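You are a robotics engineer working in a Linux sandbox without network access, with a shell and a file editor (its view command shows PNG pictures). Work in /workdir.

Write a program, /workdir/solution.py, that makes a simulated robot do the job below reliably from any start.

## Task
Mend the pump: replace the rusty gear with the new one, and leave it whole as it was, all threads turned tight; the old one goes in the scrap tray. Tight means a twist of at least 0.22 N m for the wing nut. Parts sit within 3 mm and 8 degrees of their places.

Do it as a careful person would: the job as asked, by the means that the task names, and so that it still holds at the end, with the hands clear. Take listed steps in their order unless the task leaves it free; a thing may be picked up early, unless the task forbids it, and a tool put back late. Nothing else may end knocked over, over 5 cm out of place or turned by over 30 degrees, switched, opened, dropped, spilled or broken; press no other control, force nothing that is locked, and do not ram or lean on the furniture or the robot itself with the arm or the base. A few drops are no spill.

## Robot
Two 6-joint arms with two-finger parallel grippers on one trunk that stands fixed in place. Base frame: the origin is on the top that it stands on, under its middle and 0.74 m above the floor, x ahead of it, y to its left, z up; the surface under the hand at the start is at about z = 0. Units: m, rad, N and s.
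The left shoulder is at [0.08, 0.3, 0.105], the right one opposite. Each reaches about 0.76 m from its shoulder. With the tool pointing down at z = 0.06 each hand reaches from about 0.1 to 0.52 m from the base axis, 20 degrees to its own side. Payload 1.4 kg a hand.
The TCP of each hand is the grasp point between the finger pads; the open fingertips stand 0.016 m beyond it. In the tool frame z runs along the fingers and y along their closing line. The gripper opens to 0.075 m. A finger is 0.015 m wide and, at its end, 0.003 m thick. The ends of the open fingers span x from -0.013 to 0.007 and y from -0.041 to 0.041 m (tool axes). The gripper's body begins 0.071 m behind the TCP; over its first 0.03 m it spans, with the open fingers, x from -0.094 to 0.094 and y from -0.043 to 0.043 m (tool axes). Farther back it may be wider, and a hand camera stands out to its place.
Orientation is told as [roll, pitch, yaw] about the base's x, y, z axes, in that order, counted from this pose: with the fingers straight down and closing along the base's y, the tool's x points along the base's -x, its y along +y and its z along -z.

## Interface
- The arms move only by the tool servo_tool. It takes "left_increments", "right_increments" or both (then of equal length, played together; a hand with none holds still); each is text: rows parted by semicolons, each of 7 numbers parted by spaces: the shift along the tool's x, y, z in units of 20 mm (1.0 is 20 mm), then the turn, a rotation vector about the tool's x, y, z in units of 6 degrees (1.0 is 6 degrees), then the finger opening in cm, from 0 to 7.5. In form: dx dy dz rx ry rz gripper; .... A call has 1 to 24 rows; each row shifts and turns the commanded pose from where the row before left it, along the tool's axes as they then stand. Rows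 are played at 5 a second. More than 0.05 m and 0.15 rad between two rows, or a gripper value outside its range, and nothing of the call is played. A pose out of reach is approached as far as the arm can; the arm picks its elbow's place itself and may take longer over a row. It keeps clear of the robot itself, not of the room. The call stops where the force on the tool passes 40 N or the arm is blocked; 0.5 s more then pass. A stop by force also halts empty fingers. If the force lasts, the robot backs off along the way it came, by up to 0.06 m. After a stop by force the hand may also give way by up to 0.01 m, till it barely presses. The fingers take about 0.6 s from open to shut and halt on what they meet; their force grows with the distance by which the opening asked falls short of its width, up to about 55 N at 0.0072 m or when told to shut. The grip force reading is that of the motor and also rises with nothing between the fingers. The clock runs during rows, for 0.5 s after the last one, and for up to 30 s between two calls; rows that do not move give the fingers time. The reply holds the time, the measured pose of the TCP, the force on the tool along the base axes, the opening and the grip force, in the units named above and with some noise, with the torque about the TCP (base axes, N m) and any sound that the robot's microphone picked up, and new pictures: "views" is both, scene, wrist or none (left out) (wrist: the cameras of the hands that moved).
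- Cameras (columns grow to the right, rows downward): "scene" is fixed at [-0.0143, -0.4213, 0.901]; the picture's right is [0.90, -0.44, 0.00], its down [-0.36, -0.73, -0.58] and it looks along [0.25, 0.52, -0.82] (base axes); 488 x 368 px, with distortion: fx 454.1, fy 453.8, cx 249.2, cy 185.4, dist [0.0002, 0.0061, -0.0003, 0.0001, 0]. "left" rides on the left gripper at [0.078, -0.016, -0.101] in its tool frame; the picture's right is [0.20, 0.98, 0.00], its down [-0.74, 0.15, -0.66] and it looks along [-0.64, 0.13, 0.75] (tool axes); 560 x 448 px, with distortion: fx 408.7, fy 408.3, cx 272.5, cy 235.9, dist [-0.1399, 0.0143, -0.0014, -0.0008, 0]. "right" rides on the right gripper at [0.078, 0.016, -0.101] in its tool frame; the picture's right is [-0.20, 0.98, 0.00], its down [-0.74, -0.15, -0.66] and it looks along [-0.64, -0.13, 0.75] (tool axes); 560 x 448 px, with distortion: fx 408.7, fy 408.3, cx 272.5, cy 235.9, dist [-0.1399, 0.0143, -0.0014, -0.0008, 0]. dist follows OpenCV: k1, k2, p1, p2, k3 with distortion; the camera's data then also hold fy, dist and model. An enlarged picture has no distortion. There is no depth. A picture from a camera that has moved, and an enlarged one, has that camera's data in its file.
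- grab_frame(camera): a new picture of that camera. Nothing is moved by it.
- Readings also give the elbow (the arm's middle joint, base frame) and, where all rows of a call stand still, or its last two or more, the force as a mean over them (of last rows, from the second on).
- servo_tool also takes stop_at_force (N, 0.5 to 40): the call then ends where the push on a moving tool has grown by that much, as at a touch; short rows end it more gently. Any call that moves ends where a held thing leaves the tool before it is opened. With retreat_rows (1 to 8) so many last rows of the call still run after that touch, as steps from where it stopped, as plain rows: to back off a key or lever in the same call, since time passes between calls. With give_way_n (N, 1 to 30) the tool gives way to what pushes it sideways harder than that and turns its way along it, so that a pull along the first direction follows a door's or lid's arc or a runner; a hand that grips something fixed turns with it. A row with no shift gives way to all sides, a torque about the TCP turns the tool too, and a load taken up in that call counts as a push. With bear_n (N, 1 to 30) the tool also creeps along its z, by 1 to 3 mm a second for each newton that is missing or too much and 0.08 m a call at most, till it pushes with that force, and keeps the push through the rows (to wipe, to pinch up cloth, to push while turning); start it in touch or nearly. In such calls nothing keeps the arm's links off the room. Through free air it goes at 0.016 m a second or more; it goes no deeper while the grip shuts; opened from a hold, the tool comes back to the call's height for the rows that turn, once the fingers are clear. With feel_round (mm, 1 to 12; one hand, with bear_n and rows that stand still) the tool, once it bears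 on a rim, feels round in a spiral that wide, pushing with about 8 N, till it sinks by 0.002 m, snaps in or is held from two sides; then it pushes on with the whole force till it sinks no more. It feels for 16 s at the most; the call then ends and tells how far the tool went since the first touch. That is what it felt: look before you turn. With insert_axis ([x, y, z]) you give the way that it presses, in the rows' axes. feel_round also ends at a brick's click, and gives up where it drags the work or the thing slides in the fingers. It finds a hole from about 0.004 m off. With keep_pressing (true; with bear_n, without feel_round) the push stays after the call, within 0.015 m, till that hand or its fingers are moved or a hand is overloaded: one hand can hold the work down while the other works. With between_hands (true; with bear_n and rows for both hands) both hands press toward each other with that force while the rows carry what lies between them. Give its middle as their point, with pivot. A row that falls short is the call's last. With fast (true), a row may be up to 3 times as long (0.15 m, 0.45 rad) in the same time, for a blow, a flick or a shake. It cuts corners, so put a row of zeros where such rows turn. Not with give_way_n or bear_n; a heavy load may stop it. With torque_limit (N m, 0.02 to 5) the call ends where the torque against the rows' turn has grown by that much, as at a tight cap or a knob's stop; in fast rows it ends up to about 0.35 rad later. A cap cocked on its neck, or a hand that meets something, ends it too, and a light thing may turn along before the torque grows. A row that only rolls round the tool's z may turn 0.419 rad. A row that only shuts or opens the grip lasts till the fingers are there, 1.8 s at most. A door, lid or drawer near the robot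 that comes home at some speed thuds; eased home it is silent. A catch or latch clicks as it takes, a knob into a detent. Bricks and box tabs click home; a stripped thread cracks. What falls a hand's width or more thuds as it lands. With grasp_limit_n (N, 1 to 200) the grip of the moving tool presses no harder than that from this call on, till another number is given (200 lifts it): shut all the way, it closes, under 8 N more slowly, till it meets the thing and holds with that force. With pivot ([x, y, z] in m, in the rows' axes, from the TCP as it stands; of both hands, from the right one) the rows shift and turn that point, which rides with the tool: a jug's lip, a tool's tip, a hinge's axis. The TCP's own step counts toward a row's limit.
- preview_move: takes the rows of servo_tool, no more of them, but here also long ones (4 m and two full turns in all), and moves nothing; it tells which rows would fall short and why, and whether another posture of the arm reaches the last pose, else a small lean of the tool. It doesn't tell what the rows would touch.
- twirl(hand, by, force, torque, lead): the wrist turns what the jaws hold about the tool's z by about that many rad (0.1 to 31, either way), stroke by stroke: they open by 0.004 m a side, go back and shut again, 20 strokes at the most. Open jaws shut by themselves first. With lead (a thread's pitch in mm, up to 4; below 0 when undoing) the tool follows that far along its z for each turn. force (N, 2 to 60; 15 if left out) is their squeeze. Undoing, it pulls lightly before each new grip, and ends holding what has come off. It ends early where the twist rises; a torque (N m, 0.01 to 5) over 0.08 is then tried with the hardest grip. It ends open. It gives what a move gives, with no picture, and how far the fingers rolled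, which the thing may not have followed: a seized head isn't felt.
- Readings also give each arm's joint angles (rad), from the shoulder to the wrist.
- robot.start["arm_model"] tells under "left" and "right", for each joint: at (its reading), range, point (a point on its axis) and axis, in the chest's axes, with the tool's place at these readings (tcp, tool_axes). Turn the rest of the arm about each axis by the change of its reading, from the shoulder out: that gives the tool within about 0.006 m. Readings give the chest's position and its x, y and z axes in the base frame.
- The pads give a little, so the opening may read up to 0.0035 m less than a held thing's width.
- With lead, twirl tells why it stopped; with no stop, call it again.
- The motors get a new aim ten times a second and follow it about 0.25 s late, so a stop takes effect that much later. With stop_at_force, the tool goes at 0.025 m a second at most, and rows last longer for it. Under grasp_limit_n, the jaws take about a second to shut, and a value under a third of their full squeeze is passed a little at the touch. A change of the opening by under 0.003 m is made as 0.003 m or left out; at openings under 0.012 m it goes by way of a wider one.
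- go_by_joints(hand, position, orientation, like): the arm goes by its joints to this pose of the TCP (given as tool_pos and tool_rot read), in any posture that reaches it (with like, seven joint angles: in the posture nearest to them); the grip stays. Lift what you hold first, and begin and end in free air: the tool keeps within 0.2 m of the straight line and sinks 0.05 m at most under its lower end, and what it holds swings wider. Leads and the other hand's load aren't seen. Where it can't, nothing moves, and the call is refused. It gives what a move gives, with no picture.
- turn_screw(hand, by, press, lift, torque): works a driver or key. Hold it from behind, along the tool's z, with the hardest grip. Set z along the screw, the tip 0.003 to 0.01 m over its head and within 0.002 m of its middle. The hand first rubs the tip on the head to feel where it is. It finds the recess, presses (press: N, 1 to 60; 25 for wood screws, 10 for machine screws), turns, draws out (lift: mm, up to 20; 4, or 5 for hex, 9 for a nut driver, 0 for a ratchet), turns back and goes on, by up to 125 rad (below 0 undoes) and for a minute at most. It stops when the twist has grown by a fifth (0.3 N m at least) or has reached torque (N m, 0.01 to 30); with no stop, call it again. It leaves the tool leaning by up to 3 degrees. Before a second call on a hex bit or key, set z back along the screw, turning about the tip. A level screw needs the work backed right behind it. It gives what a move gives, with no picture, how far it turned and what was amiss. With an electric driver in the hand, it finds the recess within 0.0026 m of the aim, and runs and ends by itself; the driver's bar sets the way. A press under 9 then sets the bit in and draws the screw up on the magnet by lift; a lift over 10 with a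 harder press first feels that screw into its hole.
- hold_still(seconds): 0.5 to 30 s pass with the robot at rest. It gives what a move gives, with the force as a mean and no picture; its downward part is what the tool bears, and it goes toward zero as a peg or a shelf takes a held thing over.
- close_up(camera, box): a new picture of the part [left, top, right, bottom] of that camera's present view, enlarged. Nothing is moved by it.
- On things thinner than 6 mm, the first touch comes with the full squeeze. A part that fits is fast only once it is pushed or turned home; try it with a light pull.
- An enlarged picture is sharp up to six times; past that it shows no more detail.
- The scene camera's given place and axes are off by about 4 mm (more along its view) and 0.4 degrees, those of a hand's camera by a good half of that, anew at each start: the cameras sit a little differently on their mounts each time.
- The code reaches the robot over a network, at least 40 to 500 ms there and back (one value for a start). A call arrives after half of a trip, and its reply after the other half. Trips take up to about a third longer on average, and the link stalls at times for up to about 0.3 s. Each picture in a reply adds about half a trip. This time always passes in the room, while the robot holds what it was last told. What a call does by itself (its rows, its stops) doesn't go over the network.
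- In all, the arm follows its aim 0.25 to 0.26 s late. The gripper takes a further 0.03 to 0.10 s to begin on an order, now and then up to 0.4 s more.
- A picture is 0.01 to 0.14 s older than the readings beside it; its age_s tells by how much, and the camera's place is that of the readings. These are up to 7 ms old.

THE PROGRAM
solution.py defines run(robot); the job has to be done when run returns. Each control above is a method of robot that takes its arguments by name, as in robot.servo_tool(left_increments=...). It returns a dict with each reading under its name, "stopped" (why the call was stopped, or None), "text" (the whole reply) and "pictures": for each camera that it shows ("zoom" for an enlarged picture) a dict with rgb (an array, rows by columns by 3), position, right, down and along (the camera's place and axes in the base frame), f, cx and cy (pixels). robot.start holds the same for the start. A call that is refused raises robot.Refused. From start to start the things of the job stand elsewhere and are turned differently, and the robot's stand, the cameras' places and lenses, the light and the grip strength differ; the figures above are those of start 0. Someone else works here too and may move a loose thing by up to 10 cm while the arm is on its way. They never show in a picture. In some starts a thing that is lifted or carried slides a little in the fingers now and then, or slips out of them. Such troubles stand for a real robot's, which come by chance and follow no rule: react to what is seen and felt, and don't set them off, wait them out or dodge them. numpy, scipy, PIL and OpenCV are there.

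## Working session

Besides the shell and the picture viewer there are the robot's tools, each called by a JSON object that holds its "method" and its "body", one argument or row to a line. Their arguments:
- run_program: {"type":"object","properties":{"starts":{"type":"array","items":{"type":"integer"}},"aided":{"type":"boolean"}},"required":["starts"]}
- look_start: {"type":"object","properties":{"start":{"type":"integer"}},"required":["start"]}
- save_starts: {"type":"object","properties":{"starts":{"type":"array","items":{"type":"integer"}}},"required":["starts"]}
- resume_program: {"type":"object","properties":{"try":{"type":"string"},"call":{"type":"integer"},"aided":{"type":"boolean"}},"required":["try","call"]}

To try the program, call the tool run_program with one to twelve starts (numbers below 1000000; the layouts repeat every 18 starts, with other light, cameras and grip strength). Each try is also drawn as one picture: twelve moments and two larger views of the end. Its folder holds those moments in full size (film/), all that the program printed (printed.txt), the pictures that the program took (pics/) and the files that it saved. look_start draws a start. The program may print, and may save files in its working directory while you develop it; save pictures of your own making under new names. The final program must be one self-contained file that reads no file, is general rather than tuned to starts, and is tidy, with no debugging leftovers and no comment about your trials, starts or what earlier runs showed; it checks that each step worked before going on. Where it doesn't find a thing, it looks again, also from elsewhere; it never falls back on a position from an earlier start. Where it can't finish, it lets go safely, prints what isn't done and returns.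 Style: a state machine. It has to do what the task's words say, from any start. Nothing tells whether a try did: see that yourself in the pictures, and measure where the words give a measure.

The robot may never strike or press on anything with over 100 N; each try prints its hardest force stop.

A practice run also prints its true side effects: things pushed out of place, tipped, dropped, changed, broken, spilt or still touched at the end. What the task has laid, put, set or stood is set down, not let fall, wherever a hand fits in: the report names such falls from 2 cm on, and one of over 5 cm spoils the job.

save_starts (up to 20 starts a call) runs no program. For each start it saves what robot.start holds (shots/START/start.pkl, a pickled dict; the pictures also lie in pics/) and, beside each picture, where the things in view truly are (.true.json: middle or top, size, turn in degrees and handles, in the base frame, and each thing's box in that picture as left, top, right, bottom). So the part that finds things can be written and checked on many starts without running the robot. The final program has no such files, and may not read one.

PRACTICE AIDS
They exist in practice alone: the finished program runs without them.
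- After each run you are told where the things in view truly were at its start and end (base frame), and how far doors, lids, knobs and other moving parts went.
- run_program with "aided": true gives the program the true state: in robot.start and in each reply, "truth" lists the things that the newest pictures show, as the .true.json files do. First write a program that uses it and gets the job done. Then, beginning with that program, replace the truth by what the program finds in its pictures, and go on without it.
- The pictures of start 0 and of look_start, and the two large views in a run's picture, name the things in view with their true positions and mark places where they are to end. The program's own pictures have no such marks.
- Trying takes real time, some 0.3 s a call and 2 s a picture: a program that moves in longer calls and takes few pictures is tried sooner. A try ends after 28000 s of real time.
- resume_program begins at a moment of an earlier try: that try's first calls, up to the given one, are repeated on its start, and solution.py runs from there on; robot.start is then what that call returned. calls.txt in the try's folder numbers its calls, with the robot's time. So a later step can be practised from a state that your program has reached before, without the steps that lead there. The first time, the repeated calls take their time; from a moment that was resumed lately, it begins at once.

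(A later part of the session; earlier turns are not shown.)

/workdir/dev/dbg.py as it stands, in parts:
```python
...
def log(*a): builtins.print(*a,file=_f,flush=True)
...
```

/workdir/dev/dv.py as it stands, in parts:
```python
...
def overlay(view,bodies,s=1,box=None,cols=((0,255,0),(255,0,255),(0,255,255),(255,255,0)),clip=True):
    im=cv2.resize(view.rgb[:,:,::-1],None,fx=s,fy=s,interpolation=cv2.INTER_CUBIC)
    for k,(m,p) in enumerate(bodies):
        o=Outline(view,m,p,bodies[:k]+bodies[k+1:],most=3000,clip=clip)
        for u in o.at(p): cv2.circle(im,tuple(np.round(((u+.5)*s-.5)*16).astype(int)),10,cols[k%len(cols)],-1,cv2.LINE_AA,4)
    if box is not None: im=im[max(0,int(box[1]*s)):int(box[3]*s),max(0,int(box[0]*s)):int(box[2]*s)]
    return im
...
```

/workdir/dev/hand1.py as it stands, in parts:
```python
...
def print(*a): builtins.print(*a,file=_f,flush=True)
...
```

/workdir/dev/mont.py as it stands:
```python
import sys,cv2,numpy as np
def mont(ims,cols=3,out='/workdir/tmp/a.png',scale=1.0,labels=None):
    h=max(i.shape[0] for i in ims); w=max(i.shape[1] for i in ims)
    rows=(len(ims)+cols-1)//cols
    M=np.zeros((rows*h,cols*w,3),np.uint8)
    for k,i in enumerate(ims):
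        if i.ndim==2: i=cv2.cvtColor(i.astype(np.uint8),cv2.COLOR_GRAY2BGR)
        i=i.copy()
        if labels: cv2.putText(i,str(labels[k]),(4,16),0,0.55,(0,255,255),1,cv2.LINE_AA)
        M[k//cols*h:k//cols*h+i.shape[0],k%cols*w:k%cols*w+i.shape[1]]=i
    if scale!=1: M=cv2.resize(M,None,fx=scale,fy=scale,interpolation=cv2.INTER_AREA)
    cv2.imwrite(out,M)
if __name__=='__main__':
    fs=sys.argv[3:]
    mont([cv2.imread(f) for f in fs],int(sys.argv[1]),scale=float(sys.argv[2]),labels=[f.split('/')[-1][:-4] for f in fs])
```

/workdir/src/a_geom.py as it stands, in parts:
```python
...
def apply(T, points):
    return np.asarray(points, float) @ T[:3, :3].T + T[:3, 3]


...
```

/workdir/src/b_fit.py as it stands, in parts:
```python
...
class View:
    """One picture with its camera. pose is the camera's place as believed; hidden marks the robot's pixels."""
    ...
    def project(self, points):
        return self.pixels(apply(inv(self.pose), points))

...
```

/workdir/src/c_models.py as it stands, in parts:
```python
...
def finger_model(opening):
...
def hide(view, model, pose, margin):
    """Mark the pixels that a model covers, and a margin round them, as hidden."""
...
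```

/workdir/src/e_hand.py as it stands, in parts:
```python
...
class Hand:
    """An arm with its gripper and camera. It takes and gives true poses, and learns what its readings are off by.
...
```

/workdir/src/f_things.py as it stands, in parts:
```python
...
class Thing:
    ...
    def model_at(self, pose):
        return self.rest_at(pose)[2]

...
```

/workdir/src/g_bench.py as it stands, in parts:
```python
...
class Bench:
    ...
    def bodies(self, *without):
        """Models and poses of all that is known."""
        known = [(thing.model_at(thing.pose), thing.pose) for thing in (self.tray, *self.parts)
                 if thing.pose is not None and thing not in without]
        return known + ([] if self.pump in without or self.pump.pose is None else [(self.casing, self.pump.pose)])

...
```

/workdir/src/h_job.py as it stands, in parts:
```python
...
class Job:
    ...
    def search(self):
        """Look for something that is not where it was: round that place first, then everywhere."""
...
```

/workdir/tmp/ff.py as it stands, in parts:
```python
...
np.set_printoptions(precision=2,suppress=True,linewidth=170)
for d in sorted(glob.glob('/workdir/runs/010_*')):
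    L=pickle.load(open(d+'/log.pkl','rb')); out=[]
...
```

{"method": "run_program", "body": {
  "starts": [1,2,6,13],
  "aided": true
}}

```text
start 1: the program ran to its end; ended at 600 s after 237 calls; force stops 0; side effects: none; picture: runs/014_start1/film.png
truly, at the start (base frame, m): drive gear middle [0.34, 0.135, 0.058], turned -90.0 degrees; new gear middle [0.252, 0.019, 0.033], turned 174.0 degrees; wear plate middle [0.34, 0.12, 0.059], turned -90.0 degrees; pump cover middle [0.34, 0.12, 0.077], turned -90.0 degrees; thick washer middle [0.34, 0.182, 0.089], turned -90.0 degrees; thick washer middle [0.34, 0.058, 0.089], turned -90.0 degrees; wing nut middle [0.34, 0.182, 0.104], turned -90.0 degrees; wing nut middle [0.34, 0.058, 0.104], turned -90.0 degrees; scrap top [0.41, -0.156, 0.004], turned -93.0 degrees; scrap tray middle [0.41, -0.156, 0.018], turned -93.0 degrees; gear block middle [0.26, -0.145, 0.013], turned -90.0 degrees; pump leaflet middle [0.64, 0.008, 0.133], turned -88.0 degrees; wiper roll middle [0.64, 0.62, 0.095], turned -90.0 degrees
truly, at the end (base frame, m): drive gear middle [0.34, 0.135, 0.058], turned -90.0 degrees; wear plate middle [0.314, 0.444, 0.004], turned -5.0 degrees; pump cover middle [0.29, 0.345, 0.014], turned 10.0 degrees; thick washer middle [0.33, 0.285, 0.004], turned -65.0 degrees; thick washer middle [0.169, 0.07, 0.004], turned 172.0 degrees; wing nut middle [0.389, 0.265, 0.01], turned -61.0 degrees; wing nut middle [0.23, 0.108, 0.01], turned -102.0 degrees; rusty gear middle [0.366, -0.274, 0.033], turned -143.0 degrees; gear block middle [0.26, -0.145, 0.013], turned -90.0 degrees; scrap tray middle [0.41, -0.156, 0.018], turned -93.0 degrees
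rusty gear: the scrap tray is not where it was
rusty gear: the scrap tray is not where it was
rusty gear: the scrap tray is not where it was
rusty gear: the scrap tray is not where it was
rusty gear: the scrap tray is not where it was
rusty gear: the scrap tray is not where it was
rusty gear: the scrap tray is not where it was
rusty gear: the scrap tray is not where it was
Not done: rusty gear to the tray, new gear to the pump, wear plate to the pump, cover to the pump, washer to the pump, washer to the pump, wing nut to the pump, wing nut to the pump

start 2: the program ran to its end; ended at 207 s after 64 calls; force stops 0; side effects: none; picture: runs/014_start2/film.png
truly, at the start (base frame, m): drive gear middle [0.34, 0.235, 0.058], turned -90.0 degrees; new gear middle [0.305, -0.041, 0.017], turned 69.0 degrees; wear plate middle [0.34, 0.22, 0.059], turned -90.0 degrees; pump cover middle [0.34, 0.22, 0.077], turned -90.0 degrees; thick washer middle [0.34, 0.282, 0.089], turned -90.0 degrees; thick washer middle [0.34, 0.158, 0.089], turned -90.0 degrees; wing nut middle [0.34, 0.282, 0.104], turned -90.0 degrees; wing nut middle [0.34, 0.158, 0.104], turned -90.0 degrees; scrap top [0.393, -0.015, 0.004], turned -77.0 degrees; pump leaflet middle [0.594, 0.219, 0.133], turned -85.0 degrees; scrap tray middle [0.393, -0.015, 0.018], turned -77.0 degrees; gear block middle [0.224, -0.052, 0.013], turned -101.0 degrees
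truly, at the end (base frame, m): new gear middle [0.305, -0.041, 0.017], turned 69.0 degrees; wear plate middle [0.34, 0.22, 0.059], turned -90.0 degrees; pump cover middle [0.34, 0.22, 0.077], turned -90.0 degrees; thick washer middle [0.34, 0.282, 0.089], turned -90.0 degrees; thick washer middle [0.34, 0.158, 0.089], turned -90.0 degrees; wing nut middle [0.34, 0.282, 0.104], turned -90.0 degrees; wing nut middle [0.34, 0.158, 0.104], turned -90.0 degrees; scrap top [0.393, -0.015, 0.004], turned -77.0 degrees; gear block middle [0.224, -0.052, 0.013], turned -101.0 degrees; pump leaflet middle [0.594, 0.219, 0.133], turned -85.0 degrees; scrap tray middle [0.393, -0.015, 0.018], turned -77.0 degrees
new gear: the new gear is not where it was
new gear: the new gear is not where it was
new gear: the new gear is not where it was
new gear: the new gear is not where it was
new gear: the new gear is not where it was
new gear: the new gear is not where it was
new gear: the new gear is not where it was
new gear: the new gear is not where it was
Not done: new gear to the pump, wing nut to the table, wing nut to the table, washer to the table, washer to the table, cover to the table, wear plate to the table, rusty gear to the tray, new gear to the pump, wing nut tight, wing nut tight

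start 6: the program ran to its end; ended at 376 s after 139 calls; force stops 0; side effects: gp collar1 is still touched; picture: runs/014_start6/film.png
truly, at the start (base frame, m): drive gear middle [0.34, 0.085, 0.058], turned -90.0 degrees; new gear middle [0.435, 0.035, 0.033], turned -17.0 degrees; wear plate middle [0.34, 0.07, 0.059], turned -90.0 degrees; pump cover middle [0.34, 0.07, 0.077], turned -90.0 degrees; thick washer middle [0.34, 0.132, 0.089], turned -90.0 degrees; thick washer middle [0.34, 0.008, 0.089], turned -90.0 degrees; wing nut middle [0.34, 0.132, 0.104], turned -90.0 degrees; wing nut middle [0.34, 0.008, 0.104], turned -90.0 degrees; scrap top [0.414, -0.174, 0.004], turned -95.0 degrees; scrap tray middle [0.414, -0.174, 0.018], turned -95.0 degrees; gear block middle [0.26, -0.195, 0.013], turned -90.0 degrees; pump leaflet middle [0.601, 0.131, 0.133], turned -86.0 degrees; wiper roll middle [0.64, 0.57, 0.095], turned -90.0 degrees
truly, at the end (base frame, m): drive gear middle [0.34, 0.085, 0.058], turned -90.0 degrees; new gear middle [0.435, 0.035, 0.033], turned -17.0 degrees; wear plate middle [0.34, 0.07, 0.059], turned -90.0 degrees; pump cover middle [0.34, 0.07, 0.077], turned -90.0 degrees; thick washer middle [0.34, 0.132, 0.089], turned -90.0 degrees; thick washer middle [0.338, 0.009, 0.334], turned -84.0 degrees; wing nut middle [0.3, 0.207, 0.01], turned -5.0 degrees; wing nut middle [0.241, -0.013, 0.01], turned -105.0 degrees; scrap top [0.414, -0.174, 0.004], turned -95.0 degrees; scrap tray middle [0.414, -0.174, 0.018], turned -95.0 degrees; pump leaflet middle [0.601, 0.131, 0.133], turned -86.0 degrees; gear block middle [0.26, -0.195, 0.013], turned -90.0 degrees
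washer: there is no room to put it down
washer: there is no room to put it down
washer: there is no room to put it down
washer: there is no room to put it down
washer: there is no room to put it down
washer: there is no room to put it down
washer: there is no room to put it down
washer: there is no room to put it down
washer: there is no room to put it down
washer: there is no room to put it down
washer: there is no room to put it down
washer: there is no room to put it down
Not done: washer to the table, cover to the table, wear plate to the table, rusty gear to the tray, new gear to the pump, washer to the pump, wing nut to the pump, wing nut to the pump

start 13: the program ran to its end; ended at 648 s after 258 calls; force stops 0; side effects: none; picture: runs/014_start13/film.png
truly, at the start (base frame, m): drive gear middle [0.336, 0.067, 0.058], turned -135.0 degrees; new gear middle [0.429, 0.023, 0.033], turned -29.0 degrees; wear plate middle [0.325, 0.057, 0.059], turned -135.0 degrees; pump cover middle [0.325, 0.057, 0.077], turned -135.0 degrees; thick washer middle [0.369, 0.1, 0.089], turned -135.0 degrees; thick washer middle [0.281, 0.013, 0.089], turned -135.0 degrees; wing nut middle [0.369, 0.1, 0.104], turned -135.0 degrees; wing nut middle [0.281, 0.013, 0.104], turned -135.0 degrees; scrap top [0.256, -0.12, 0.004], turned -4.0 degrees; scrap tray middle [0.256, -0.12, 0.018], turned -4.0 degrees; pump leaflet middle [0.534, -0.145, 0.133], turned -135.0 degrees; gear block middle [0.081, -0.074, 0.013], turned -135.0 degrees
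truly, at the end (base frame, m): drive gear middle [0.336, 0.067, 0.058], turned -135.0 degrees; new gear middle [0.429, 0.023, 0.033], turned -29.0 degrees; wear plate middle [0.341, 0.385, 0.004], turned 15.0 degrees; pump cover middle [0.281, 0.285, 0.014], turned -5.0 degrees; thick washer middle [0.381, 0.227, 0.004], turned -59.0 degrees; wing nut middle [0.343, 0.186, 0.01], turned -7.0 degrees; wing nut middle [0.181, 0.025, 0.01], turned -130.0 degrees; rusty gear middle [0.277, -0.272, 0.033], turned -158.0 degrees; scrap top [0.256, -0.12, 0.004], turned -4.0 degrees; scrap tray middle [0.256, -0.12, 0.018], turned -4.0 degrees; gear block middle [0.081, -0.074, 0.013], turned -135.0 degrees; pump leaflet middle [0.536, -0.145, 0.133], turned -135.0 degrees
washer: something is in the way of putting it down
washer: the hand has no clear way
rusty gear: the scrap tray is not where it was
rusty gear: the scrap tray is not where it was
rusty gear: the scrap tray is not where it was
rusty gear: the scrap tray is not where it was
rusty gear: the scrap tray is not where it was
rusty gear: the scrap tray is not where it was
rusty gear: the scrap tray is not where it was
rusty gear: the scrap tray is not where it was
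Not done: rusty gear to the tray, new gear to the pump, wear plate to the pump, cover to the pump, washer to the pump, washer to the pump, wing nut to the pump, wing nut to the pump
```

```bash
cd /workdir; cut -c1-190 runs/014_start1/log.txt | sed -n '1,8p;26,110p'
```

```text
SURVEY   
    seek pump [331.1 113.9 0.0] y-90.0 t0.0 2.0s
 #2 r t4 n5 [279.9 -296.2 186.6] y0.4 t10.6 lag[-2.0 2.2 -1.7] F[2.2 -0.4 2.1] Tz0.02 w0.0/0  
 #3 r t9 n20 [214.9 -456.8 256.6] y-132.9 t23.9 lag[0.6 0.3 -1.4] F[1.0 0.0 -1.7] Tz-0.02 w0.0/0  
 #4 r t12 n9 [273.8 -244.6 207.8] y-73.2 t12.2 lag[0.7 0.4 -0.2] F[-0.2 -0.2 1.4] Tz0.06 w0.0/0  
 #5 r t15 n12 [235.3 -344.6 198.3] y7.0 t12.1 lag[-0.4 1.9 -0.1] F[0.9 0.0 0.4] Tz-0.04 w0.0/0  
 #6 r t19 n13 [216.4 -206.1 197.2] y96.0 t12.2 lag[0.7 2.1 -1.0] F[1.7 0.4 1.5] Tz-0.02 w0.0/0  
 #7 r t21 n6 [159.1 -199.1 196.8] y132.9 t23.4 lag[1.4 0.6 -1.2] F[-0.1 0.5 1.1] Tz-0.01 w0.0/0  
 #20 l t62 n7 [308.7 163.1 189.1] y-77.9 t19.4 lag[-0.6 -2.4 0.6] F[1.8 -0.8 1.3] Tz0.03 w0.0/0  
    sight True 0.57/575 [-0.5 -1.0 0.1 0.1 0.1 -0.2]
 #21 l t65 n13 [266.6 101.0 188.0] y8.5 t19.6 lag[1.6 -0.2 0.1] F[-0.6 0.7 -1.7] Tz-0.03 w0.0/0  
    sight True 0.59/674 [-0.5 -1.1 -0.4 0.2 0.1 -0.0]
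 #22 l t68 n7 [241.8 163.4 168.6] y-34.4 t4.9 lag[1.6 -1.4 0.4] F[0.7 -0.5 0.5] Tz0.03 w0.0/0  
    sight True 0.58/700 [-0.1 -0.7 0.1 -0.3 0.1 -0.0]
 #23 l t71 n10 [198.0 380.0 175.1] y29.6 t4.9 lag[1.4 -0.1 -3.4] F[1.9 1.3 0.9] Tz0.02 w0.0/0  
    seek scrap tray [399.8 -163.4 -0.3] y82.2 t0.4 2.1s
    seek new gear [242.3 13.5 0.4] y-5.9 t0.1 4.3s
CHOOSE   
APPROACH wing nut table TRUE-est[0.0 0.0 0.9] dy0 tilt0/0
 #24 l t83 n21 [330.1 52.7 140.9] y-89.9 t1.9 lag[-0.8 0.5 -0.1] F[-2.3 2.6 -1.5] Tz0.03 w48.1/48  
    sight True 0.61/234 [1.0 1.7 0.4 0.0 -0.5 0.2]
    spot wing nut 0.59/161 [-0.0 -0.0 0.0 -0.0 -0.1 -0.8]
TAKE wing nut table TRUE-est[0.0 0.0 0.9] dy1 tilt0/0
 #25 l t85 n1 [331.6 52.3 141.3] y-90.5 t2.3 lag[0.8 0.2 0.3] F[-2.8 2.9 -1.7] Tz0.03 w48.1/48  
 #26 l t88 n13 [332.2 50.9 111.7] y-91.1 t0.2 lag[1.1 -0.8 0.7] F[-1.6 1.6 -0.1] Tz-0.01 w48.1/48 {'stop': 8.0} 
 #27 l t89 n1 [331.9 52.0 109.7] y-90.7 t0.4 lag[0.8 0.1 -1.3] F[-2.1 2.6 -1.2] Tz-0.01 w48.1/48  
    sight True 0.55/268 [-0.1 0.0 -0.2 0.0 -0.3 -0.1]
    spot wing nut 0.61/155 [-0.1 0.4 0.1 -0.0 -0.0 0.1]
 #29 l t91 n1 [331.6 51.3 110.3] y-90.9 t0.1 lag[0.5 -0.5 -0.8] F[-0.4 1.7 -0.6] Tz0.03 w48.1/48  
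 #30 l t92 n1 [331.2 51.6 111.4] y-90.7 t0.1 lag[0.0 -0.3 0.4] F[-1.0 0.5 -0.7] Tz0.02 w48.1/48  
 #31 l t94 n2 [330.6 51.2 111.5] y-90.6 t0.1 lag[-0.5 -0.6 0.5] F[1.1 -0.7 1.1] Tz-0.04 w14.8/9  
UNSCREW wing nut table TRUE-est[0.0 0.0 0.9] dy1 tilt0/0
 #32 l t98 n18 [330.5 52.5 111.3] y47.2 t0.5 lag[-0.6 0.9 -0.3] F[0.7 -2.0 0.2] Tz-0.08 w14.8/9 {'fast': False} 
 #33 l t101 n11 [330.3 52.2 112.5] y-131.9 t0.2 lag[-0.8 0.3 1.0] F[2.8 -3.5 1.0] Tz0.00 w47.8/48 {'fast': True} 
    sight True 0.55/334 [1.5 1.1 -1.4 0.4 0.5 0.2]
 #34 l t103 n1 [331.2 53.1 111.4] y-132.6 t0.1 lag[0.1 1.2 -0.2] F[3.3 -3.2 0.8] Tz0.00 w47.8/48  
 #35 l t105 n2 [331.6 52.7 111.6] y-132.6 t0.2 lag[0.6 0.9 -0.1] F[-0.6 2.1 0.3] Tz0.00 w14.8/9 {'fast': True} 
 #36 l t110 n24 [331.2 52.3 112.1] y46.7 t0.4 lag[0.6 0.9 -0.6] F[2.3 -2.8 1.5] Tz-0.06 w14.8/9 {'fast': False} 
 #37 l t116 n14 [331.3 52.5 111.9] y-132.8 t0.1 lag[0.3 0.6 -0.3] F[-1.8 3.2 -1.0] Tz0.03 w14.8/9 {'fast': True} 
 #38 l t119 n11 [330.6 51.7 112.4] y47.0 t0.1 lag[-0.5 -0.2 -0.3] F[4.2 -4.0 -1.6] Tz-0.11 w14.8/9 {'fast': True} 
 #39 l t124 n14 [331.2 52.4 114.1] y-132.7 t0.1 lag[0.1 0.5 1.4] F[0.6 0.0 0.1] Tz0.06 w14.8/9 {'fast': True} 
 #40 l t127 n11 [330.8 52.3 114.1] y46.9 t0.4 lag[-0.3 0.4 0.8] F[4.7 -3.1 0.8] Tz-0.03 w14.8/9 {'fast': True} 
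 #41 l t132 n14 [331.2 52.5 114.8] y-132.7 t0.2 lag[0.1 0.6 1.4] F[-1.8 2.7 0.5] Tz0.02 w14.8/9 {'fast': True} 
 #42 l t135 n11 [330.8 51.9 114.8] y46.8 t0.2 lag[-0.3 -0.0 0.8] F[3.1 -2.5 3.3] Tz-0.05 w14.8/9 {'fast': True} 
 #43 l t140 n14 [330.9 52.1 115.0] y-132.7 t0.2 lag[-0.2 0.2 1.0] F[0.9 -1.1 0.4] Tz0.01 w14.5/9 {'fast': True} 
 #44 l t143 n11 [330.9 52.1 115.3] y46.9 t0.2 lag[-0.2 0.2 0.7] F[5.1 -2.4 -0.3] Tz-0.03 w14.5/9 {'fast': True} 
 #45 l t148 n14 [331.2 52.3 115.4] y-132.7 t0.2 lag[0.1 0.4 0.8] F[1.6 -1.9 0.4] Tz0.01 w14.8/9 {'fast': True} 
 #46 l t150 n11 [331.0 52.0 115.3] y46.8 t0.4 lag[-0.1 0.1 0.1] F[4.0 -2.3 1.0] Tz-0.07 w14.8/9 {'fast': True} 
 #47 l t155 n14 [330.9 51.9 116.2] y-132.6 t0.2 lag[-0.2 -0.0 1.0] F[-1.4 1.6 0.5] Tz0.03 w14.5/9 {'fast': True} 
 #48 l t158 n11 [330.8 51.7 116.6] y46.3 t0.4 lag[-0.3 -0.2 0.8] F[4.1 -1.6 1.8] Tz-0.02 w14.5/9 {'fast': True} 
 #49 l t162 n14 [331.0 52.2 117.0] y-132.7 t0.2 lag[-0.1 0.3 1.1] F[-1.4 1.4 -0.1] Tz0.00 w14.5/9 {'fast': True} 
 #50 l t165 n11 [331.0 51.9 117.2] y46.4 t0.1 lag[-0.1 -0.0 0.7] F[2.2 -1.3 0.7] Tz-0.05 w14.5/9 {'fast': True} 
 #51 l t170 n14 [331.2 52.5 117.6] y-132.8 t0.2 lag[0.1 0.6 1.1] F[1.4 -1.6 0.8] Tz0.05 w14.5/9 {'fast': True} 
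 #52 l t174 n11 [330.4 51.7 117.6] y46.5 t0.1 lag[-0.7 -0.2 0.5] F[1.7 -0.7 0.0] Tz-0.07 w14.5/9 {'fast': True} 
 #53 l t178 n14 [331.4 52.4 118.6] y-132.9 t0.3 lag[0.3 0.5 1.5] F[0.4 -1.4 0.1] Tz0.00 w14.5/9 {'fast': True} 
 #54 l t181 n11 [331.0 52.3 118.6] y46.4 t0.6 lag[-0.1 0.4 0.9] F[2.7 -1.5 -0.1] Tz-0.06 w14.5/9 {'fast': True} 
 #55 l t186 n14 [331.0 52.7 119.3] y-133.0 t0.2 lag[-0.1 0.8 1.6] F[1.0 -2.2 0.7] Tz0.04 w14.5/9 {'fast': True} 
 #56 l t188 n11 [331.1 52.2 119.6] y46.4 t0.4 lag[-0.0 0.3 1.3] F[3.3 -2.6 0.9] Tz-0.08 w14.5/9 {'fast': True} 
 #57 l t190 n5 [330.8 52.0 119.3] y46.4 t0.3 lag[-0.3 0.1 0.4] F[3.2 -2.0 2.2] Tz-0.06 w14.5/9 {'stop': 4.0} @2 force
 #58 l t191 n4 [330.9 51.9 119.3] y46.3 t0.2 lag[-0.2 -0.0 0.4] F[2.3 -0.1 1.6] Tz-0.02 w14.5/9 {'stop': 8.0} @2 force
 #59 l t192 n1 [330.8 51.7 118.9] y46.3 t0.2 lag[-0.3 -0.2 0.6] F[0.1 0.7 1.1] Tz-0.01 w14.5/9  
 #60 l t196 n14 [331.2 52.2 117.8] y-133.0 t0.2 lag[0.1 0.3 -0.6] F[-1.8 2.3 0.1] Tz0.02 w14.5/9 {'fast': True} 
 #61 l t200 n11 [330.3 52.0 117.7] y46.4 t0.3 lag[-0.8 0.1 -1.3] F[3.8 -2.2 0.4] Tz-0.03 w14.5/9 {'fast': True} 
 #62 l t201 n5 [330.4 52.7 126.1] y46.6 t0.3 lag[-0.7 0.8 0.4] F[0.4 -0.9 -0.4] Tz0.00 w14.5/9 {'stop': 4.0} @5 force
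 #63 l t202 n2 [330.9 52.8 128.7] y46.6 t0.3 lag[-0.2 0.9 -0.3] F[-1.9 1.3 -1.8] Tz-0.01 w14.5/9 {'stop': 8.0} 
LIFT wing nut table TRUE-est[0.2 -0.8 2.2] dy-17 tilt0/0
 #64 l t204 n1 [330.5 53.0 129.1] y46.6 t0.2 lag[-0.4 0.2 -0.9] F[-1.3 1.2 -1.9] Tz0.00 w14.5/9  
    inhand 0.03/106 0.31/115 [0.0 0.0 0.0 0.0 0.0 0.0] TRUE-est[0.6 -0.0 1.8] dy-17 tilt0/0
CARRY wing nut table TRUE-est[0.6 -0.0 1.8] dy-17 tilt0/0
 #66 l t211 n28 [220.7 100.8 46.5] y-87.0 t0.4 lag[0.8 0.8 3.5] F[-0.4 -0.5 0.7] Tz0.00 w14.5/9  
SET_DOWN wing nut table TRUE-est[0.4 1.1 1.4] dy-16 tilt0/0
    inhand 0.04/106 0.20/127 [0.0 0.0 0.0 0.0 0.0 0.0] TRUE-est[0.4 1.1 1.4] dy-16 tilt0/0
 #67 l t212 n1 [218.9 101.1 27.7] y-86.6 t0.1 lag[-1.1 1.1 -2.3] F[0.2 -0.2 1.5] Tz0.00 w14.5/9  
 #68 l t213 n1 [220.2 99.7 29.0] y-86.3 t0.1 lag[0.2 -0.3 -1.0] F[-1.1 3.9 -0.3] Tz-0.03 w14.5/9  
 #69 l t215 n10 [219.9 100.0 16.9] y-86.0 t0.1 lag[-0.1 0.0 -0.9] F[0.6 0.1 0.4] Tz-0.02 w14.5/9 {'stop': 4.0} @7 force
 #70 l t217 n5 [219.6 99.8 16.9] y-86.0 t0.1 lag[-0.4 -0.2 -0.9] F[0.3 0.6 1.4] Tz-0.04 w14.5/9 {'stop': 8.0} @3 force
RELEASE wing nut table TRUE-est[1.5 2.0 1.0] dy-16 tilt1/0
 #71 l t218 n1 [219.6 99.8 16.8] y-86.0 t0.1 lag[-0.4 -0.2 -0.1] F[0.1 0.0 3.0] Tz-0.01 w14.5/9  
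 #72 l t219 n2 [219.9 100.4 16.2] y-86.0 t0.2 lag[-0.1 0.4 -0.7] F[-1.0 0.4 0.3] Tz0.02 w47.6/48  
 #73 l t221 n4 [220.4 100.3 43.4] y-86.0 t0.2 lag[0.4 0.4 -3.0] F[-0.2 -0.2 -1.3] Tz0.00 w47.6/48  
    spot wing nut 0.61/182 [0.6 -0.8 0.1 -0.1 -0.1 -16.2]
CHOOSE wing nut table TRUE-est[0.9 2.8 -0.2] dy0 tilt0/0
APPROACH wing nut table TRUE-est[0.0 0.0 0.9] dy0 tilt0/0
 #74 l t225 n13 [332.5 174.2 139.8] y-89.7 t0.5 lag[1.5 -1.7 -1.2] F[2.3 -2.0 1.0] Tz0.04 w47.6/48  
    sight True 0.61/485 [0.8 0.2 0.2 -0.1 -0.2 0.3]
    spot wing nut 0.65/151 [0.0 0.4 0.4 -0.0 -0.0 -1.0]
TAKE wing nut table TRUE-est[0.0 0.0 0.9] dy1 tilt0/0
 #75 l t226 n1 [331.6 175.4 140.7] y-90.6 t0.1 lag[0.6 -0.5 -0.3] F[3.0 -1.0 0.1] Tz0.02 w47.6/48  
 #76 l t230 n12 [330.4 176.6 112.1] y-91.1 t0.1 lag[-0.5 0.8 1.1] F[1.0 -0.9 0.6] Tz0.00 w47.6/48 {'stop': 8.0} 
    sight True 0.59/492 [-0.2 -0.6 -0.2 -0.1 -0.1 -0.0]
    spot wing nut 0.60/159 [-0.0 0.4 -0.1 -0.0 -0.0 0.1]
 #78 l t231 n1 [330.6 176.3 110.1] y-90.8 t0.3 lag[-0.4 0.3 -0.9] F[-3.1 1.0 -1.7] Tz0.00 w47.6/48  
 #79 l t232 n1 [330.5 175.8 110.2] y-90.9 t0.2 lag[-0.5 -0.1 -0.8] F[-1.4 1.4 -0.5] Tz0.01 w47.6/48  
```

```bash
cd /workdir && cat > dev/lg.py <<'E'
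import sys,re,glob
# lg.py RUN [start-regex] [nlines] [v] : compact log; without v, plain moves are dropped
d=sorted(glob.glob('/workdir/runs/'+sys.argv[1]))[-1]
L=open(d+'/log.txt').read().split('\n')
pat=sys.argv[2] if len(sys.argv)>2 else '.'; n=int(sys.argv[3]) if len(sys.argv)>3 else 60; v=len(sys.argv)>4
i=next((i for i,l in enumerate(L) if re.search(pat,l)),len(L)); out=[]
for l in L[i:]:
    l=re.sub(r'(-?\d+)\.0\b',r'\1',l); l=re.sub(r"[{}':]|False|True ",'',l); l=re.sub(' +',' ',l).replace('TRUE-est','E').replace('-0 ','0 ').replace('-0]','0]').rstrip()
    if l.startswith(' #'):
        if v: out.append(l)
        elif not re.search(r'w[\d.]+/\d+( fast( True)?| stop [\d.]+( @\d+ force)?| torq [\d.]+)*$',l): out.append(l)
    elif l.startswith(' ') and out: out[-1]+=' |'+l[1:]
    else: out.append(l)
print('\n'.join(x[:330] for x in out[:n]))
E
python3 dev/lg.py 014_start1 'APPROACH washer' 42; python3 dev/lg.py 014_start2 'seek scrap' 12
```

```text
APPROACH washer table E[0 0 0] dy0 tilt0/0 |sight 0.53/604 [0.7 0.7 0.9 0 0.1 0.2]
TAKE washer table E[0 0 0] dy0 tilt0/0 |sight 0.52/627 [-0.9 -0.6 -0.1 -0.1 0.1 -0.1]
LIFT washer table E[0 0 0] dy0 tilt0/0 |inhand 0.62/77 0.66/78 [0.4 0 0.4 0 -0.2 0] E[0.3 0.7 1] dy0 tilt0/0
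CARRY washer table E[0.3 0.7 1] dy0 tilt0/0
SET_DOWN washer table E[0.4 2.4 -0.4] dy0 tilt1/0 |inhand 0.52/76 0.45/77 [-0.4 0 0.2 0 0.2 0] E[0.3 2.7 -0.1] dy0 tilt1/1
RELEASE washer table E[1.8 4.4 -0.7] dy0 tilt1/0 |spot washer 0.60/124 [0.6 0 0.1 0 0 0]
CHOOSE washer table E[0.7 4 -0.1] dy0 tilt0/0
APPROACH washer table E[0 0 0] dy0 tilt0/0 |sight 0.58/580 [0.5 0.1 0.3 -0.1 0.1 0]
TAKE washer table E[0 0 0] dy0 tilt0/0 |sight 0.55/603 [-0.1 -0.7 0.4 -0.1 0.1 -0.2]
LIFT washer table E[0 0 0] dy0 tilt0/0 |inhand 0.54/75 0.49/77 [0 0 0.1 0 -0.1 0] E[-0.1 -0.7 0.2] dy0 tilt0/0
CARRY washer table E[-0.1 -0.7 0.2] dy0 tilt0/0
SET_DOWN washer table E[-0.2 -0.7 1.7] dy0 tilt0/0 |inhand 0.59/76 0.63/78 [-0.1 0 0.1 0 -0.2 0] E[-0.3 -0.6 1.8] dy0 tilt0/0
RELEASE washer table E[0.4 0.1 1.8] dy0 tilt0/0 |spot washer 0.54/124 [-0.2 0.2 -1.4 0 0 -0.2]
CHOOSE washer table E[0.5 0.1 1.4] dy0 tilt0/0
APPROACH cover table E[0 0 0.5] dy0 tilt0/0 |sight 0.62/323 [0.2 0.6 0.5 0.1 -0.4 0.1]
TAKE cover table E[0 0 0.5] dy0 tilt0/0 |sight 0.46/318 [-0.4 -0.3 -0.5 0 -0.2 -0.1]
LIFT cover table E[0 0 0.5] dy0 tilt0/0 |inhand 0.66/258 0.66/258 [-0.4 0.1 0.4 0 -0.1 -0.1] E[0.8 -0.8 0.2] dy0 tilt1/1
CARRY cover table E[0.8 -0.8 0.2] dy0 tilt1/1
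SET_DOWN cover table E[0.3 -1 1.7] dy0 tilt1/0 |inhand 0.50/260 0.51/258 [0.2 -0.1 -0.2 0 0.1 0.1] E[0.5 -0.9 1.5] dy0 tilt1/0
RELEASE cover table E[0.3 -1.5 2.1] dy0 tilt0/0 |spot cover 0.71/293 [-0.4 -0.1 -0.6 -0.1 0.4 -0.2]
CHOOSE cover table E[0.9 -1.1 1.1] dy0 tilt0/0
APPROACH wear plate table E[0 0 -0.1] dy0 tilt0/0 |sight 0.52/476 [-0.2 -0.9 -0.6 0.1 -0.4 0.1]
TAKE wear plate table E[0 0 -0.1] dy0 tilt0/0 |sight 0.47/502 [0.8 1.1 -0.5 0 0 0.2]
LIFT wear plate table E[0 0 -0.1] dy0 tilt0/0 |inhand 0.39/328 0.39/328 [-0.4 0 0.4 0.2 -0.4 0.2] E[0.7 -2 0] dy0 tilt1/1
CARRY wear plate table E[0.7 -2 0] dy0 tilt1/1
SET_DOWN wear plate table E[1.9 -1.9 0] dy1 tilt1/1 |inhand 0.46/327 0.47/326 [0.5 0 -0.2 0.1 0.4 -0.2] E[2.3 -1.9 -0.2] dy0 tilt1/0
RELEASE wear plate table E[3.1 -3.3 0.4] dy0 tilt0/0 |spot wear plate 0.62/360 [0.2 -0.9 0.7 0.2 1 -0.2]
CHOOSE wear plate table E[2.6 -2.3 -0.7] dy0 tilt0/1
APPROACH rusty gear tray |sight 0.54/529 [5.5 -3.6 -2.6 0.1 -0.6 -0.2]
TAKE rusty gear tray E[0 0 0.1] dy-18 tilt0/0 |sight 0.54/470 [0.4 0.9 -0.1 0 -0.1 0]
LIFT rusty gear tray E[0 -1 0.1] dy-18 tilt0/0 |inhand 0.11/224 0.23/212 [0 0 0 0 0 0] E[0 -0.5 0] dy18 tilt0/0
CARRY rusty gear tray E[0 -0.5 0] dy18 tilt0/0 |spot scrap tray 0.61/114 [-3.7 -3.4 -1.1 -0.4 0.7 4.9]
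WEIGH rusty gear tray E[1.2 3.8 -3.2] dy-18 tilt1/1 the scrap tray is not where it was
RECOVER rusty gear tray E[1.2 3.8 -3.2] dy-18 tilt1/1
CARRY rusty gear tray E[1 4.1 -3.3] dy-18 tilt1/0
SEARCH rusty gear tray E[1 4.1 -3.3] dy-18 tilt1/0 |sight 0.58/104 [2.5 2.3 1.1 0.7 -0.2 -0.3] |seek scrap tray [401.2 -162.3 -2.8] y85.4 t0.1 1.4s
CARRY rusty gear tray E[-1.7 0.9 -3.4] dy-17 tilt17/17 |spot scrap tray 0.62/113 [-2.9 -1.7 -1 -0.2 0.2 2.1]
WEIGH rusty gear tray E[-0.2 1.6 -3.7] dy-17 tilt1/1 the scrap tray is not where it was
RECOVER rusty gear tray E[-0.2 1.6 -3.7] dy-17 tilt1/1
CARRY rusty gear tray E[-1.3 1.2 -3.7] dy-17 tilt0/1
SEARCH rusty gear tray E[-1.3 1.2 -3.7] dy-17 tilt0/1 |sight 0.58/97 [0.9 0.9 0.6 0.4 -0.1 -0.1] |seek scrap tray [401.6 -162.1 -2.3] y85.2 t0.2 1.0s
CARRY rusty gear tray E[-2.7 0.1 -3.9] dy-18 tilt17/17 |spot scrap tray 0.62/114 [-3.2 -2 -0.4 -0.4 0.5 2]
 seek scrap tray [393.9 -22.6 -0.2] y102.6 t0.3 2.4s |seek new gear [273.7 -28.4 17.2] y68.2 t89.8 4.8s
CHOOSE
APPROACH new gear table E[0.5 2.2 -0.3] dy1 tilt90/90 |spot new gear 0.38/304 [-3.9 -1.1 0.6 -0.1 -0.1 0.3] |spot new gear 0.30/311 [-0.9 0.8 0.4 -0.2 -0.1 0.4]
WEIGH new gear table E[4.3 3.1 -0.6] dy0 tilt90/90 the new gear is not where it was
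RECOVER new gear table E[4.3 3.1 -0.6] dy0 tilt90/90
CHOOSE new gear table E[4.3 3.1 -0.6] dy0 tilt90/90
SEARCH new gear table E[4.3 3.1 -0.6] dy0 tilt90/90 |sight 0.58/700 [-0.1 0.4 0.9 0 -0.2 -0.2] |seek new gear [274 -28.9 17.3] y68.4 t89.7 5.0s
CHOOSE new gear table E[0.2 2.5 -0.5] dy1 tilt90/90
APPROACH new gear table E[0.2 2.5 -0.5] dy1 tilt90/90 |spot new gear 0.37/276 [-5 0.6 0.8 -0.2 0 0] |spot new gear 0.32/307 [-0.2 0.5 1 -0.2 0.1 0.3]
WEIGH new gear table E[5.3 1.9 -0.8] dy0 tilt90/90 the new gear is not where it was
RECOVER new gear table E[5.3 1.9 -0.8] dy0 tilt90/90
CHOOSE new gear table E[5.3 1.9 -0.8] dy0 tilt90/90
```

```bash
cd /workdir && cat >> dev/dv.py <<'E'
class Fake:
    def __init__(s,start): s.start=start
_START=pickle.load(open('/workdir/shots/1/start.pkl','rb'))
def load(run):
    d=sorted(glob.glob('/workdir/runs/'+run))[-1]; L=pickle.load(open(d+'/log.pkl','rb'))
    return [e for e in L if 'picture' in e], L[-1]
def ev(e):
    p=dict(e['picture']); p['rgb']=cv2.imdecode(p['rgb'],1); v=View(p); v.pose=e['pose']@e['mount']; v.hidden[int(.83*v.height):]=True; hide(v,finger_model(e['width']),e['pose'],4); return v
_H=[]
def bench_of(e):
    if not _H: _H.extend(Hand(Fake(_START),s) for s in ('right','left'))
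    B=Bench(_H)
    for t,(pose,place) in zip((B.pump,B.tray,*B.parts),e['things']):
        t.pose=pose
        if place: t.place=place
    return B
def crop(v,im,X,half,s):
    u=v.project(np.array(X)); x,y=int(np.clip(u[0],half,v.width-half)),int(np.clip(u[1],half,v.height-half))
    return im[int((y-half)*s):int((y+half)*s),int((x-half)*s):int((x+half)*s)]
def pair(v,model,pose,X,half=90,s=2):
    return [crop(v,cv2.resize(v.rgb[:,:,::-1],None,fx=s,fy=s,interpolation=cv2.INTER_CUBIC),X,half,s),crop(v,overlay(v,[(model,pose)],s),X,half,s)]
E
cat > tmp/v1.py <<'E'
exec(open('/workdir/dev/dv.py').read())
E,_=load('014_start2'); ims=[]
for e in [e for e in E if e['state']=='approach'][:2]:
    B=bench_of(e); v=ev(e); P=e['fits'][0][1]
    ims+=pair(v,B.new.model_at(P),P,apply(P,B.new.middle),110,2)
mont(ims,2)
E
python3 tmp/v1.py; python3 dev/lg.py 014_start6 'APPROACH washer' 8 v | cut -c1-200;  python3 dev/lg.py 014_start6 'LIFT washer' 6 v | cut -c1-200; grep -n -B22 -A8 "WEIGH washer" runs/014_start13/log.txt | cut -c1-180 | sed -n '8,40p'
```

```text
APPROACH washer table E[0 0 0] dy0 tilt0/0
 #118 l t331 n10 [205.2 381.3 178.6] y29 t8.6 lag[0 -1.4 -0.4] F[0.2 -0.2 -1.3] Tz0.02 w0/0
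 #120 r t338 n29 [339.6 0.5 131] y149.7 t0.2 lag[-0.6 -0.5 -1.8] F[-3.6 -2.9 -1.3] Tz-0.01 w40/40 |sight 0.54/570 [1.3 -0.1 0.4 0.1 -0.2 0.2]
TAKE washer table E[0 0 0] dy0 tilt0/0
 #121 r t339 n1 [340.6 0.8 131.6] y149.9 t0.3 lag[0.6 -0.1 -1.2] F[-2.1 -1.9 -1.6] Tz-0.02 w40/40
 #122 r t342 n12 [340 -0.2 103.1] y150.1 t0.6 lag[-0.1 -1.1 0.3] F[0.2 -0.4 1] Tz0.01 w40/40 stop 8 |sight 0.51/663 [0.8 -0.3 0.3 0 -0.1 -0.1]
 #124 r t343 n1 [339.5 0.6 101.9] y150.1 t0.3 lag[-0.6 -0.4 -0.9] F[0.9 -0.1 2.3] Tz0.03 w40/40
 #125 r t344 n1 [340.5 1.6 102] y149.8 t0.1 lag[0.4 0.6 -0.8] F[1 1.8 0.6] Tz0.01 w40/40
LIFT washer table E[0 0 0] dy0 tilt0/0
 #128 r t349 n7 [340.9 1.1 129.2] y149.8 t0.4 lag[0.8 0.1 0.2] F[-3.5 -2.9 -2.4] Tz0.00 w20.5/15 |inhand 0.61/72 0.67/76 [-1.2 0 -0.8 0 0.1 0] E[0.3 0.1 0] dy0 tilt1/0
CARRY washer table E[0.3 0.1 0] dy0 tilt1/0
WEIGH washer table E[0.3 0.1 0] dy0 tilt1/0 there is no room to put it down
RECOVER washer table E[0.3 0.1 0] dy0 tilt1/0
 #129 r t351 n8 [340 1.9 147.6] y150 t2.9 lag[0.4 1.4 -1.4] F[-2.2 -2.4 -2.4] Tz0.04 w20.5/15 stop 10
174- #131 l t372 n1 [282.7 6.8 102.1] y-134.7 t0.1 lag[0.8 0.2 -0.7] F[2.2 -4.1 2.1] Tz0.02 w39.7/40  
175-    sight True 0.60/291 [0.4 0.2 -0.7 -0.1 -0.1 0.0]
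176- #133 l t374 n1 [282.4 6.4 102.9] y-134.9 t0.1 lag[0.5 -0.2 0.0] F[-0.1 0.4 0.1] Tz-0.01 w39.7/40  
177- #134 l t375 n2 [281.9 6.5 102.5] y-135.0 t0.1 lag[0.0 -0.1 -0.5] F[-0.3 -0.5 -0.9] Tz0.00 w21.0/15  
178-LIFT washer table TRUE-est[0.8 -0.2 1.0] dy0 tilt0/0
179- #135 l t378 n7 [282.0 6.4 130.2] y-135.3 t0.2 lag[0.3 -0.1 0.5] F[-1.6 1.8 -1.9] Tz0.03 w21.0/15  
180-    inhand 0.70/77 0.69/80 [-1.0 0.1 -0.1 0.0 0.5 0.0] TRUE-est[1.2 -0.2 0.2] dy-0 tilt0/0
181-CARRY washer table TRUE-est[1.2 -0.2 0.2] dy-0 tilt0/0
182- #136 l t383 n22 [238.7 120.7 45.2] y-45.3 t0.5 lag[-0.3 0.3 2.3] F[-0.3 -0.6 1.2] Tz0.01 w21.0/15  
183-SET_DOWN washer table TRUE-est[-0.4 1.2 2.2] dy-0 tilt1/0
184-    inhand 0.44/79 0.44/79 [-0.1 0.1 0.1 -0.0 0.2 -0.0] TRUE-est[-0.5 1.3 2.4] dy0 tilt1/0
185- #137 l t384 n1 [239.3 120.6 32.4] y-45.3 t0.4 lag[0.3 -0.1 2.9] F[-3.7 -0.3 10.9] Tz-0.05 w21.0/15  
186- #138 l t385 n1 [239.7 120.2 30.1] y-45.0 t1.4 lag[0.7 -0.5 0.5] F[-4.2 2.0 17.4] Tz-0.13 w21.0/15  
187- #139 l t386 n10 [239.4 120.1 31.1] y-45.1 t1.6 lag[0.4 -0.5 -4.8] F[-1.6 1.7 2.1] Tz-0.06 w21.0/15 {'stop': 4.0} @2 force
188- #140 l t388 n13 [239.2 120.9 31.3] y-45.1 t1.2 lag[0.2 0.2 -4.7] F[-3.1 1.6 1.4] Tz-0.03 w21.0/15 {'stop': 8.0} @3 force
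189:WEIGH washer table TRUE-est[-1.2 1.1 2.3] dy0 tilt2/0 something is in the way of putting it down
190-RECOVER washer table TRUE-est[-1.2 1.1 2.3] dy0 tilt2/0
191- #141 l t390 n8 [240.5 118.6 50.2] y-45.0 t0.9 lag[1.4 -2.1 -5.8] F[0.8 0.1 -1.6] Tz0.03 w21.0/15 {'stop': 10.0} 
192-CARRY washer table TRUE-est[-0.4 1.4 1.3] dy-0 tilt1/0
193:WEIGH washer table TRUE-est[-0.4 1.4 1.3] dy-0 tilt1/0 the hand has no clear way
194-RECOVER washer table TRUE-est[-0.4 1.4 1.3] dy-0 tilt1/0
195- #142 l t393 n9 [240.0 119.8 70.8] y-44.9 t0.9 lag[0.9 -0.8 -5.2] F[-0.7 -0.4 -2.4] Tz0.00 w21.0/15 {'stop': 10.0} 
196-CARRY washer table TRUE-est[0.1 0.1 1.7] dy0 tilt1/0
197- #143 l t395 n7 [259.9 199.6 38.3] y-26.3 t1.1 lag[1.1 -0.7 -4.3] F[-0.6 -0.4 1.2] Tz0.01 w21.0/15  
198-SET_DOWN washer table TRUE-est[-0.5 1.1 3.3] dy-0 tilt2/0
199-    inhand 0.41/79 0.62/79 [-1.0 0.1 1.2 -0.0 -3.9 -0.0] TRUE-est[-1.1 1.4 4.4] dy-0 tilt2/4
200- #144 l t396 n1 [259.0 200.7 30.2] y-26.5 t3.1 lag[-0.1 0.6 -0.7] F[-2.5 0.3 -0.6] Tz0.05 w21.0/15  
201- #145 l t398 n10 [259.1 200.2 15.5] y-26.6 t3.4 lag[-0.0 0.0 -0.4] F[1.0 -1.0 1.5] Tz0.00 w21.0/15 {'stop': 4.0} @8 force
```

View /workdir/tmp/a.png

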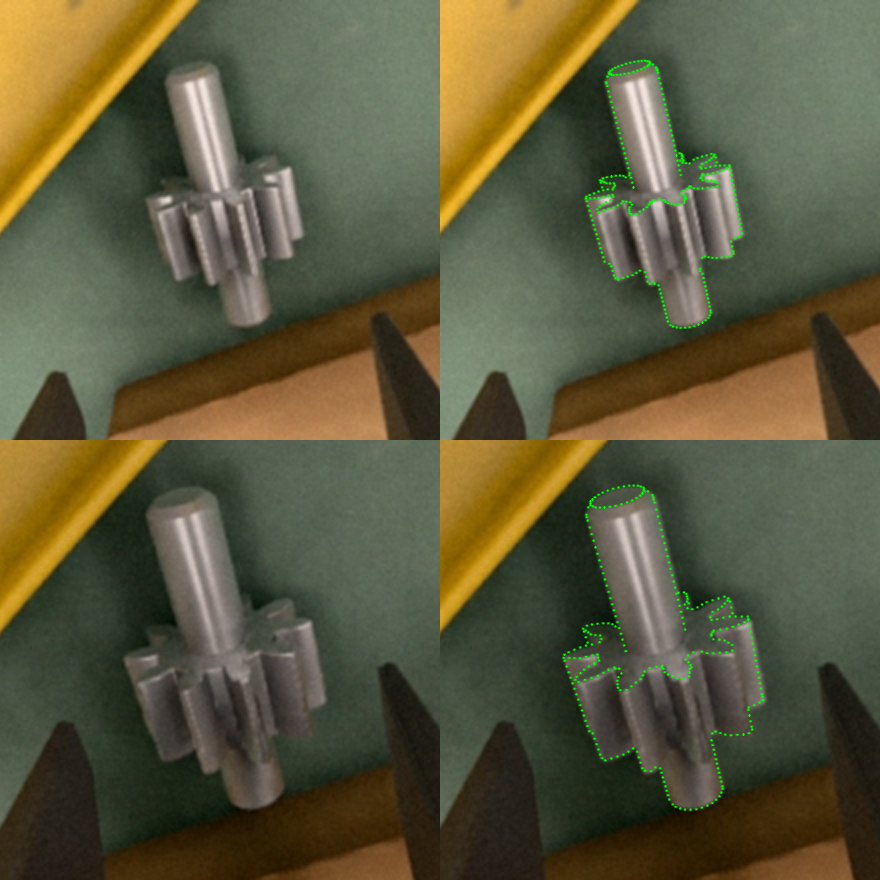

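```bash
cd /workdir && cat > tmp/v1.py <<'E'
exec(open('/workdir/dev/dv.py').read())
E,last=load('014_start13'); ims=[]
for e in [e for e in E if e['call'] in (136,143)]:
    B=bench_of(e); v=ev(e); ims.append(overlay(v,B.bodies()))
    print([(t['name'],t['centre']) for t in e['truth'] if 'centre' in t]); print([(p.name,p.place,np.round(p.pose[:3,3]*1e3)) for p in B.parts])
mont(ims,2)
E
python3 tmp/v1.py
```

```text
[('drive gear', [0.336, 0.067, 0.058]), ('new gear', [0.429, 0.023, 0.033]), ('wear plate', [0.325, 0.057, 0.059]), ('pump cover', [0.325, 0.057, 0.077]), ('thick washer', [0.369, 0.1, 0.089]), ('thick washer', [0.239, 0.128, 0.034]), ('wing nut', [0.343, 0.186, 0.01]), ('wing nut', [0.181, 0.025, 0.01]), ('scrap tray', [0.256, -0.12, 0.018]), ('gear block', [0.081, -0.074, 0.013]), ('pump leaflet', [0.534, -0.145, 0.133])]
[('rusty gear', 'pump', array([315.,  40.,  17.])), ('new gear', 'table', array([430.,  19.,   0.])), ('wear plate', 'pump', array([325.,  51.,  55.])), ('cover', 'pump', array([325.,  51.,  63.])), ('washer', 'pump', array([369.,  95.,  85.])), ('washer', 'hand', array([239., 120.,  28.])), ('wing nut', 'table', array([342., 180.,  -0.])), ('wing nut', 'table', array([180.,  21.,  -1.]))]
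[('drive gear', [0.336, 0.067, 0.058]), ('new gear', [0.429, 0.023, 0.033]), ('wear plate', [0.325, 0.057, 0.059]), ('pump cover', [0.325, 0.057, 0.077]), ('thick washer', [0.369, 0.1, 0.089]), ('thick washer', [0.261, 0.207, 0.028]), ('wing nut', [0.343, 0.186, 0.01]), ('wing nut', [0.181, 0.025, 0.01]), ('scrap tray', [0.256, -0.12, 0.018]), ('gear block', [0.081, -0.074, 0.013]), ('pump leaflet', [0.534, -0.145, 0.133])]
[('rusty gear', 'pump', array([315.,  40.,  17.])), ('new gear', 'table', array([430.,  19.,   0.])), ('wear plate', 'pump', array([325.,  51.,  55.])), ('cover', 'pump', array([325.,  51.,  63.])), ('washer', 'pump', array([369.,  95.,  85.])), ('washer', 'hand', array([261., 199.,  21.])), ('wing nut', 'table', array([342., 180.,  -0.])), ('wing nut', 'table', array([180.,  21.,  -1.]))]
```

View /workdir/tmp/a.png

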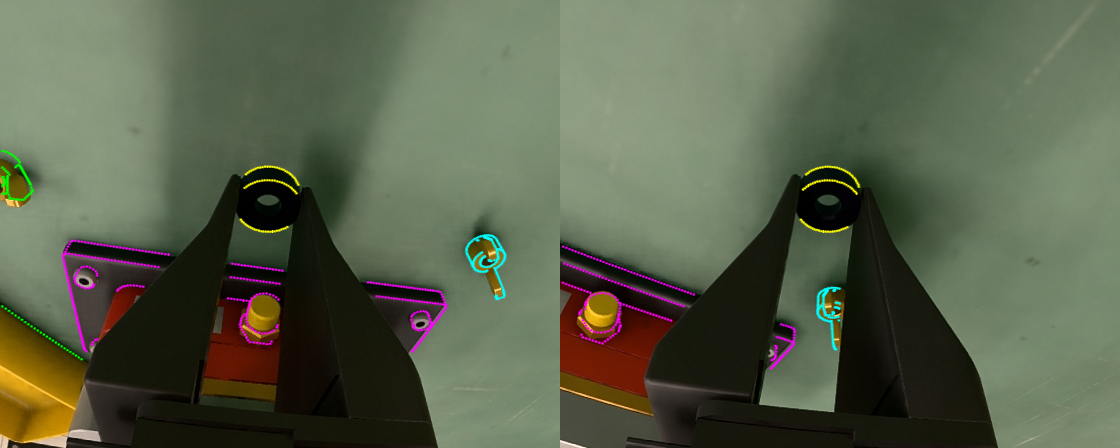

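```bash
cd /workdir && ls runs/014_start13 | head; sed -n '136,139p' runs/014_start13/calls.txt | cut -c1-400; python3 - <<'E'
exec(open('/workdir/dev/dv.py').read())
import glob
ims=[cv2.imread(f) for f in sorted(glob.glob('/workdir/runs/014_start13/film/*'))]
print(len(ims),ims[0].shape, sorted(glob.glob('/workdir/runs/014_start13/film/*'))[:14])
E
```

```text
calls.txt
film
film.png
log.pkl
log.txt
pics
printed.txt
solution.py
136 383.1 s servo_tool
137 384.2 s servo_tool
138 385.1 s servo_tool
139 386.3 s servo_tool
12 (400, 640, 3) ['/workdir/runs/014_start13/film/00_0s.png', '/workdir/runs/014_start13/film/01_21s.png', '/workdir/runs/014_start13/film/02_45s.png', '/workdir/runs/014_start13/film/03_92s.png', '/workdir/runs/014_start13/film/04_123s.png', '/workdir/runs/014_start13/film/05_157s.png', '/workdir/runs/014_start13/film/06_199s.png', '/workdir/runs/014_start13/film/07_253s.png', '/workdir/runs/014_start13/film/08_320s.png', '/workdir/runs/014_start13/film/09_443s.png', '/workdir/runs/014_start13/film/10_552s.png', '/workdir/runs/014_start13/film/11_648s.png']
```

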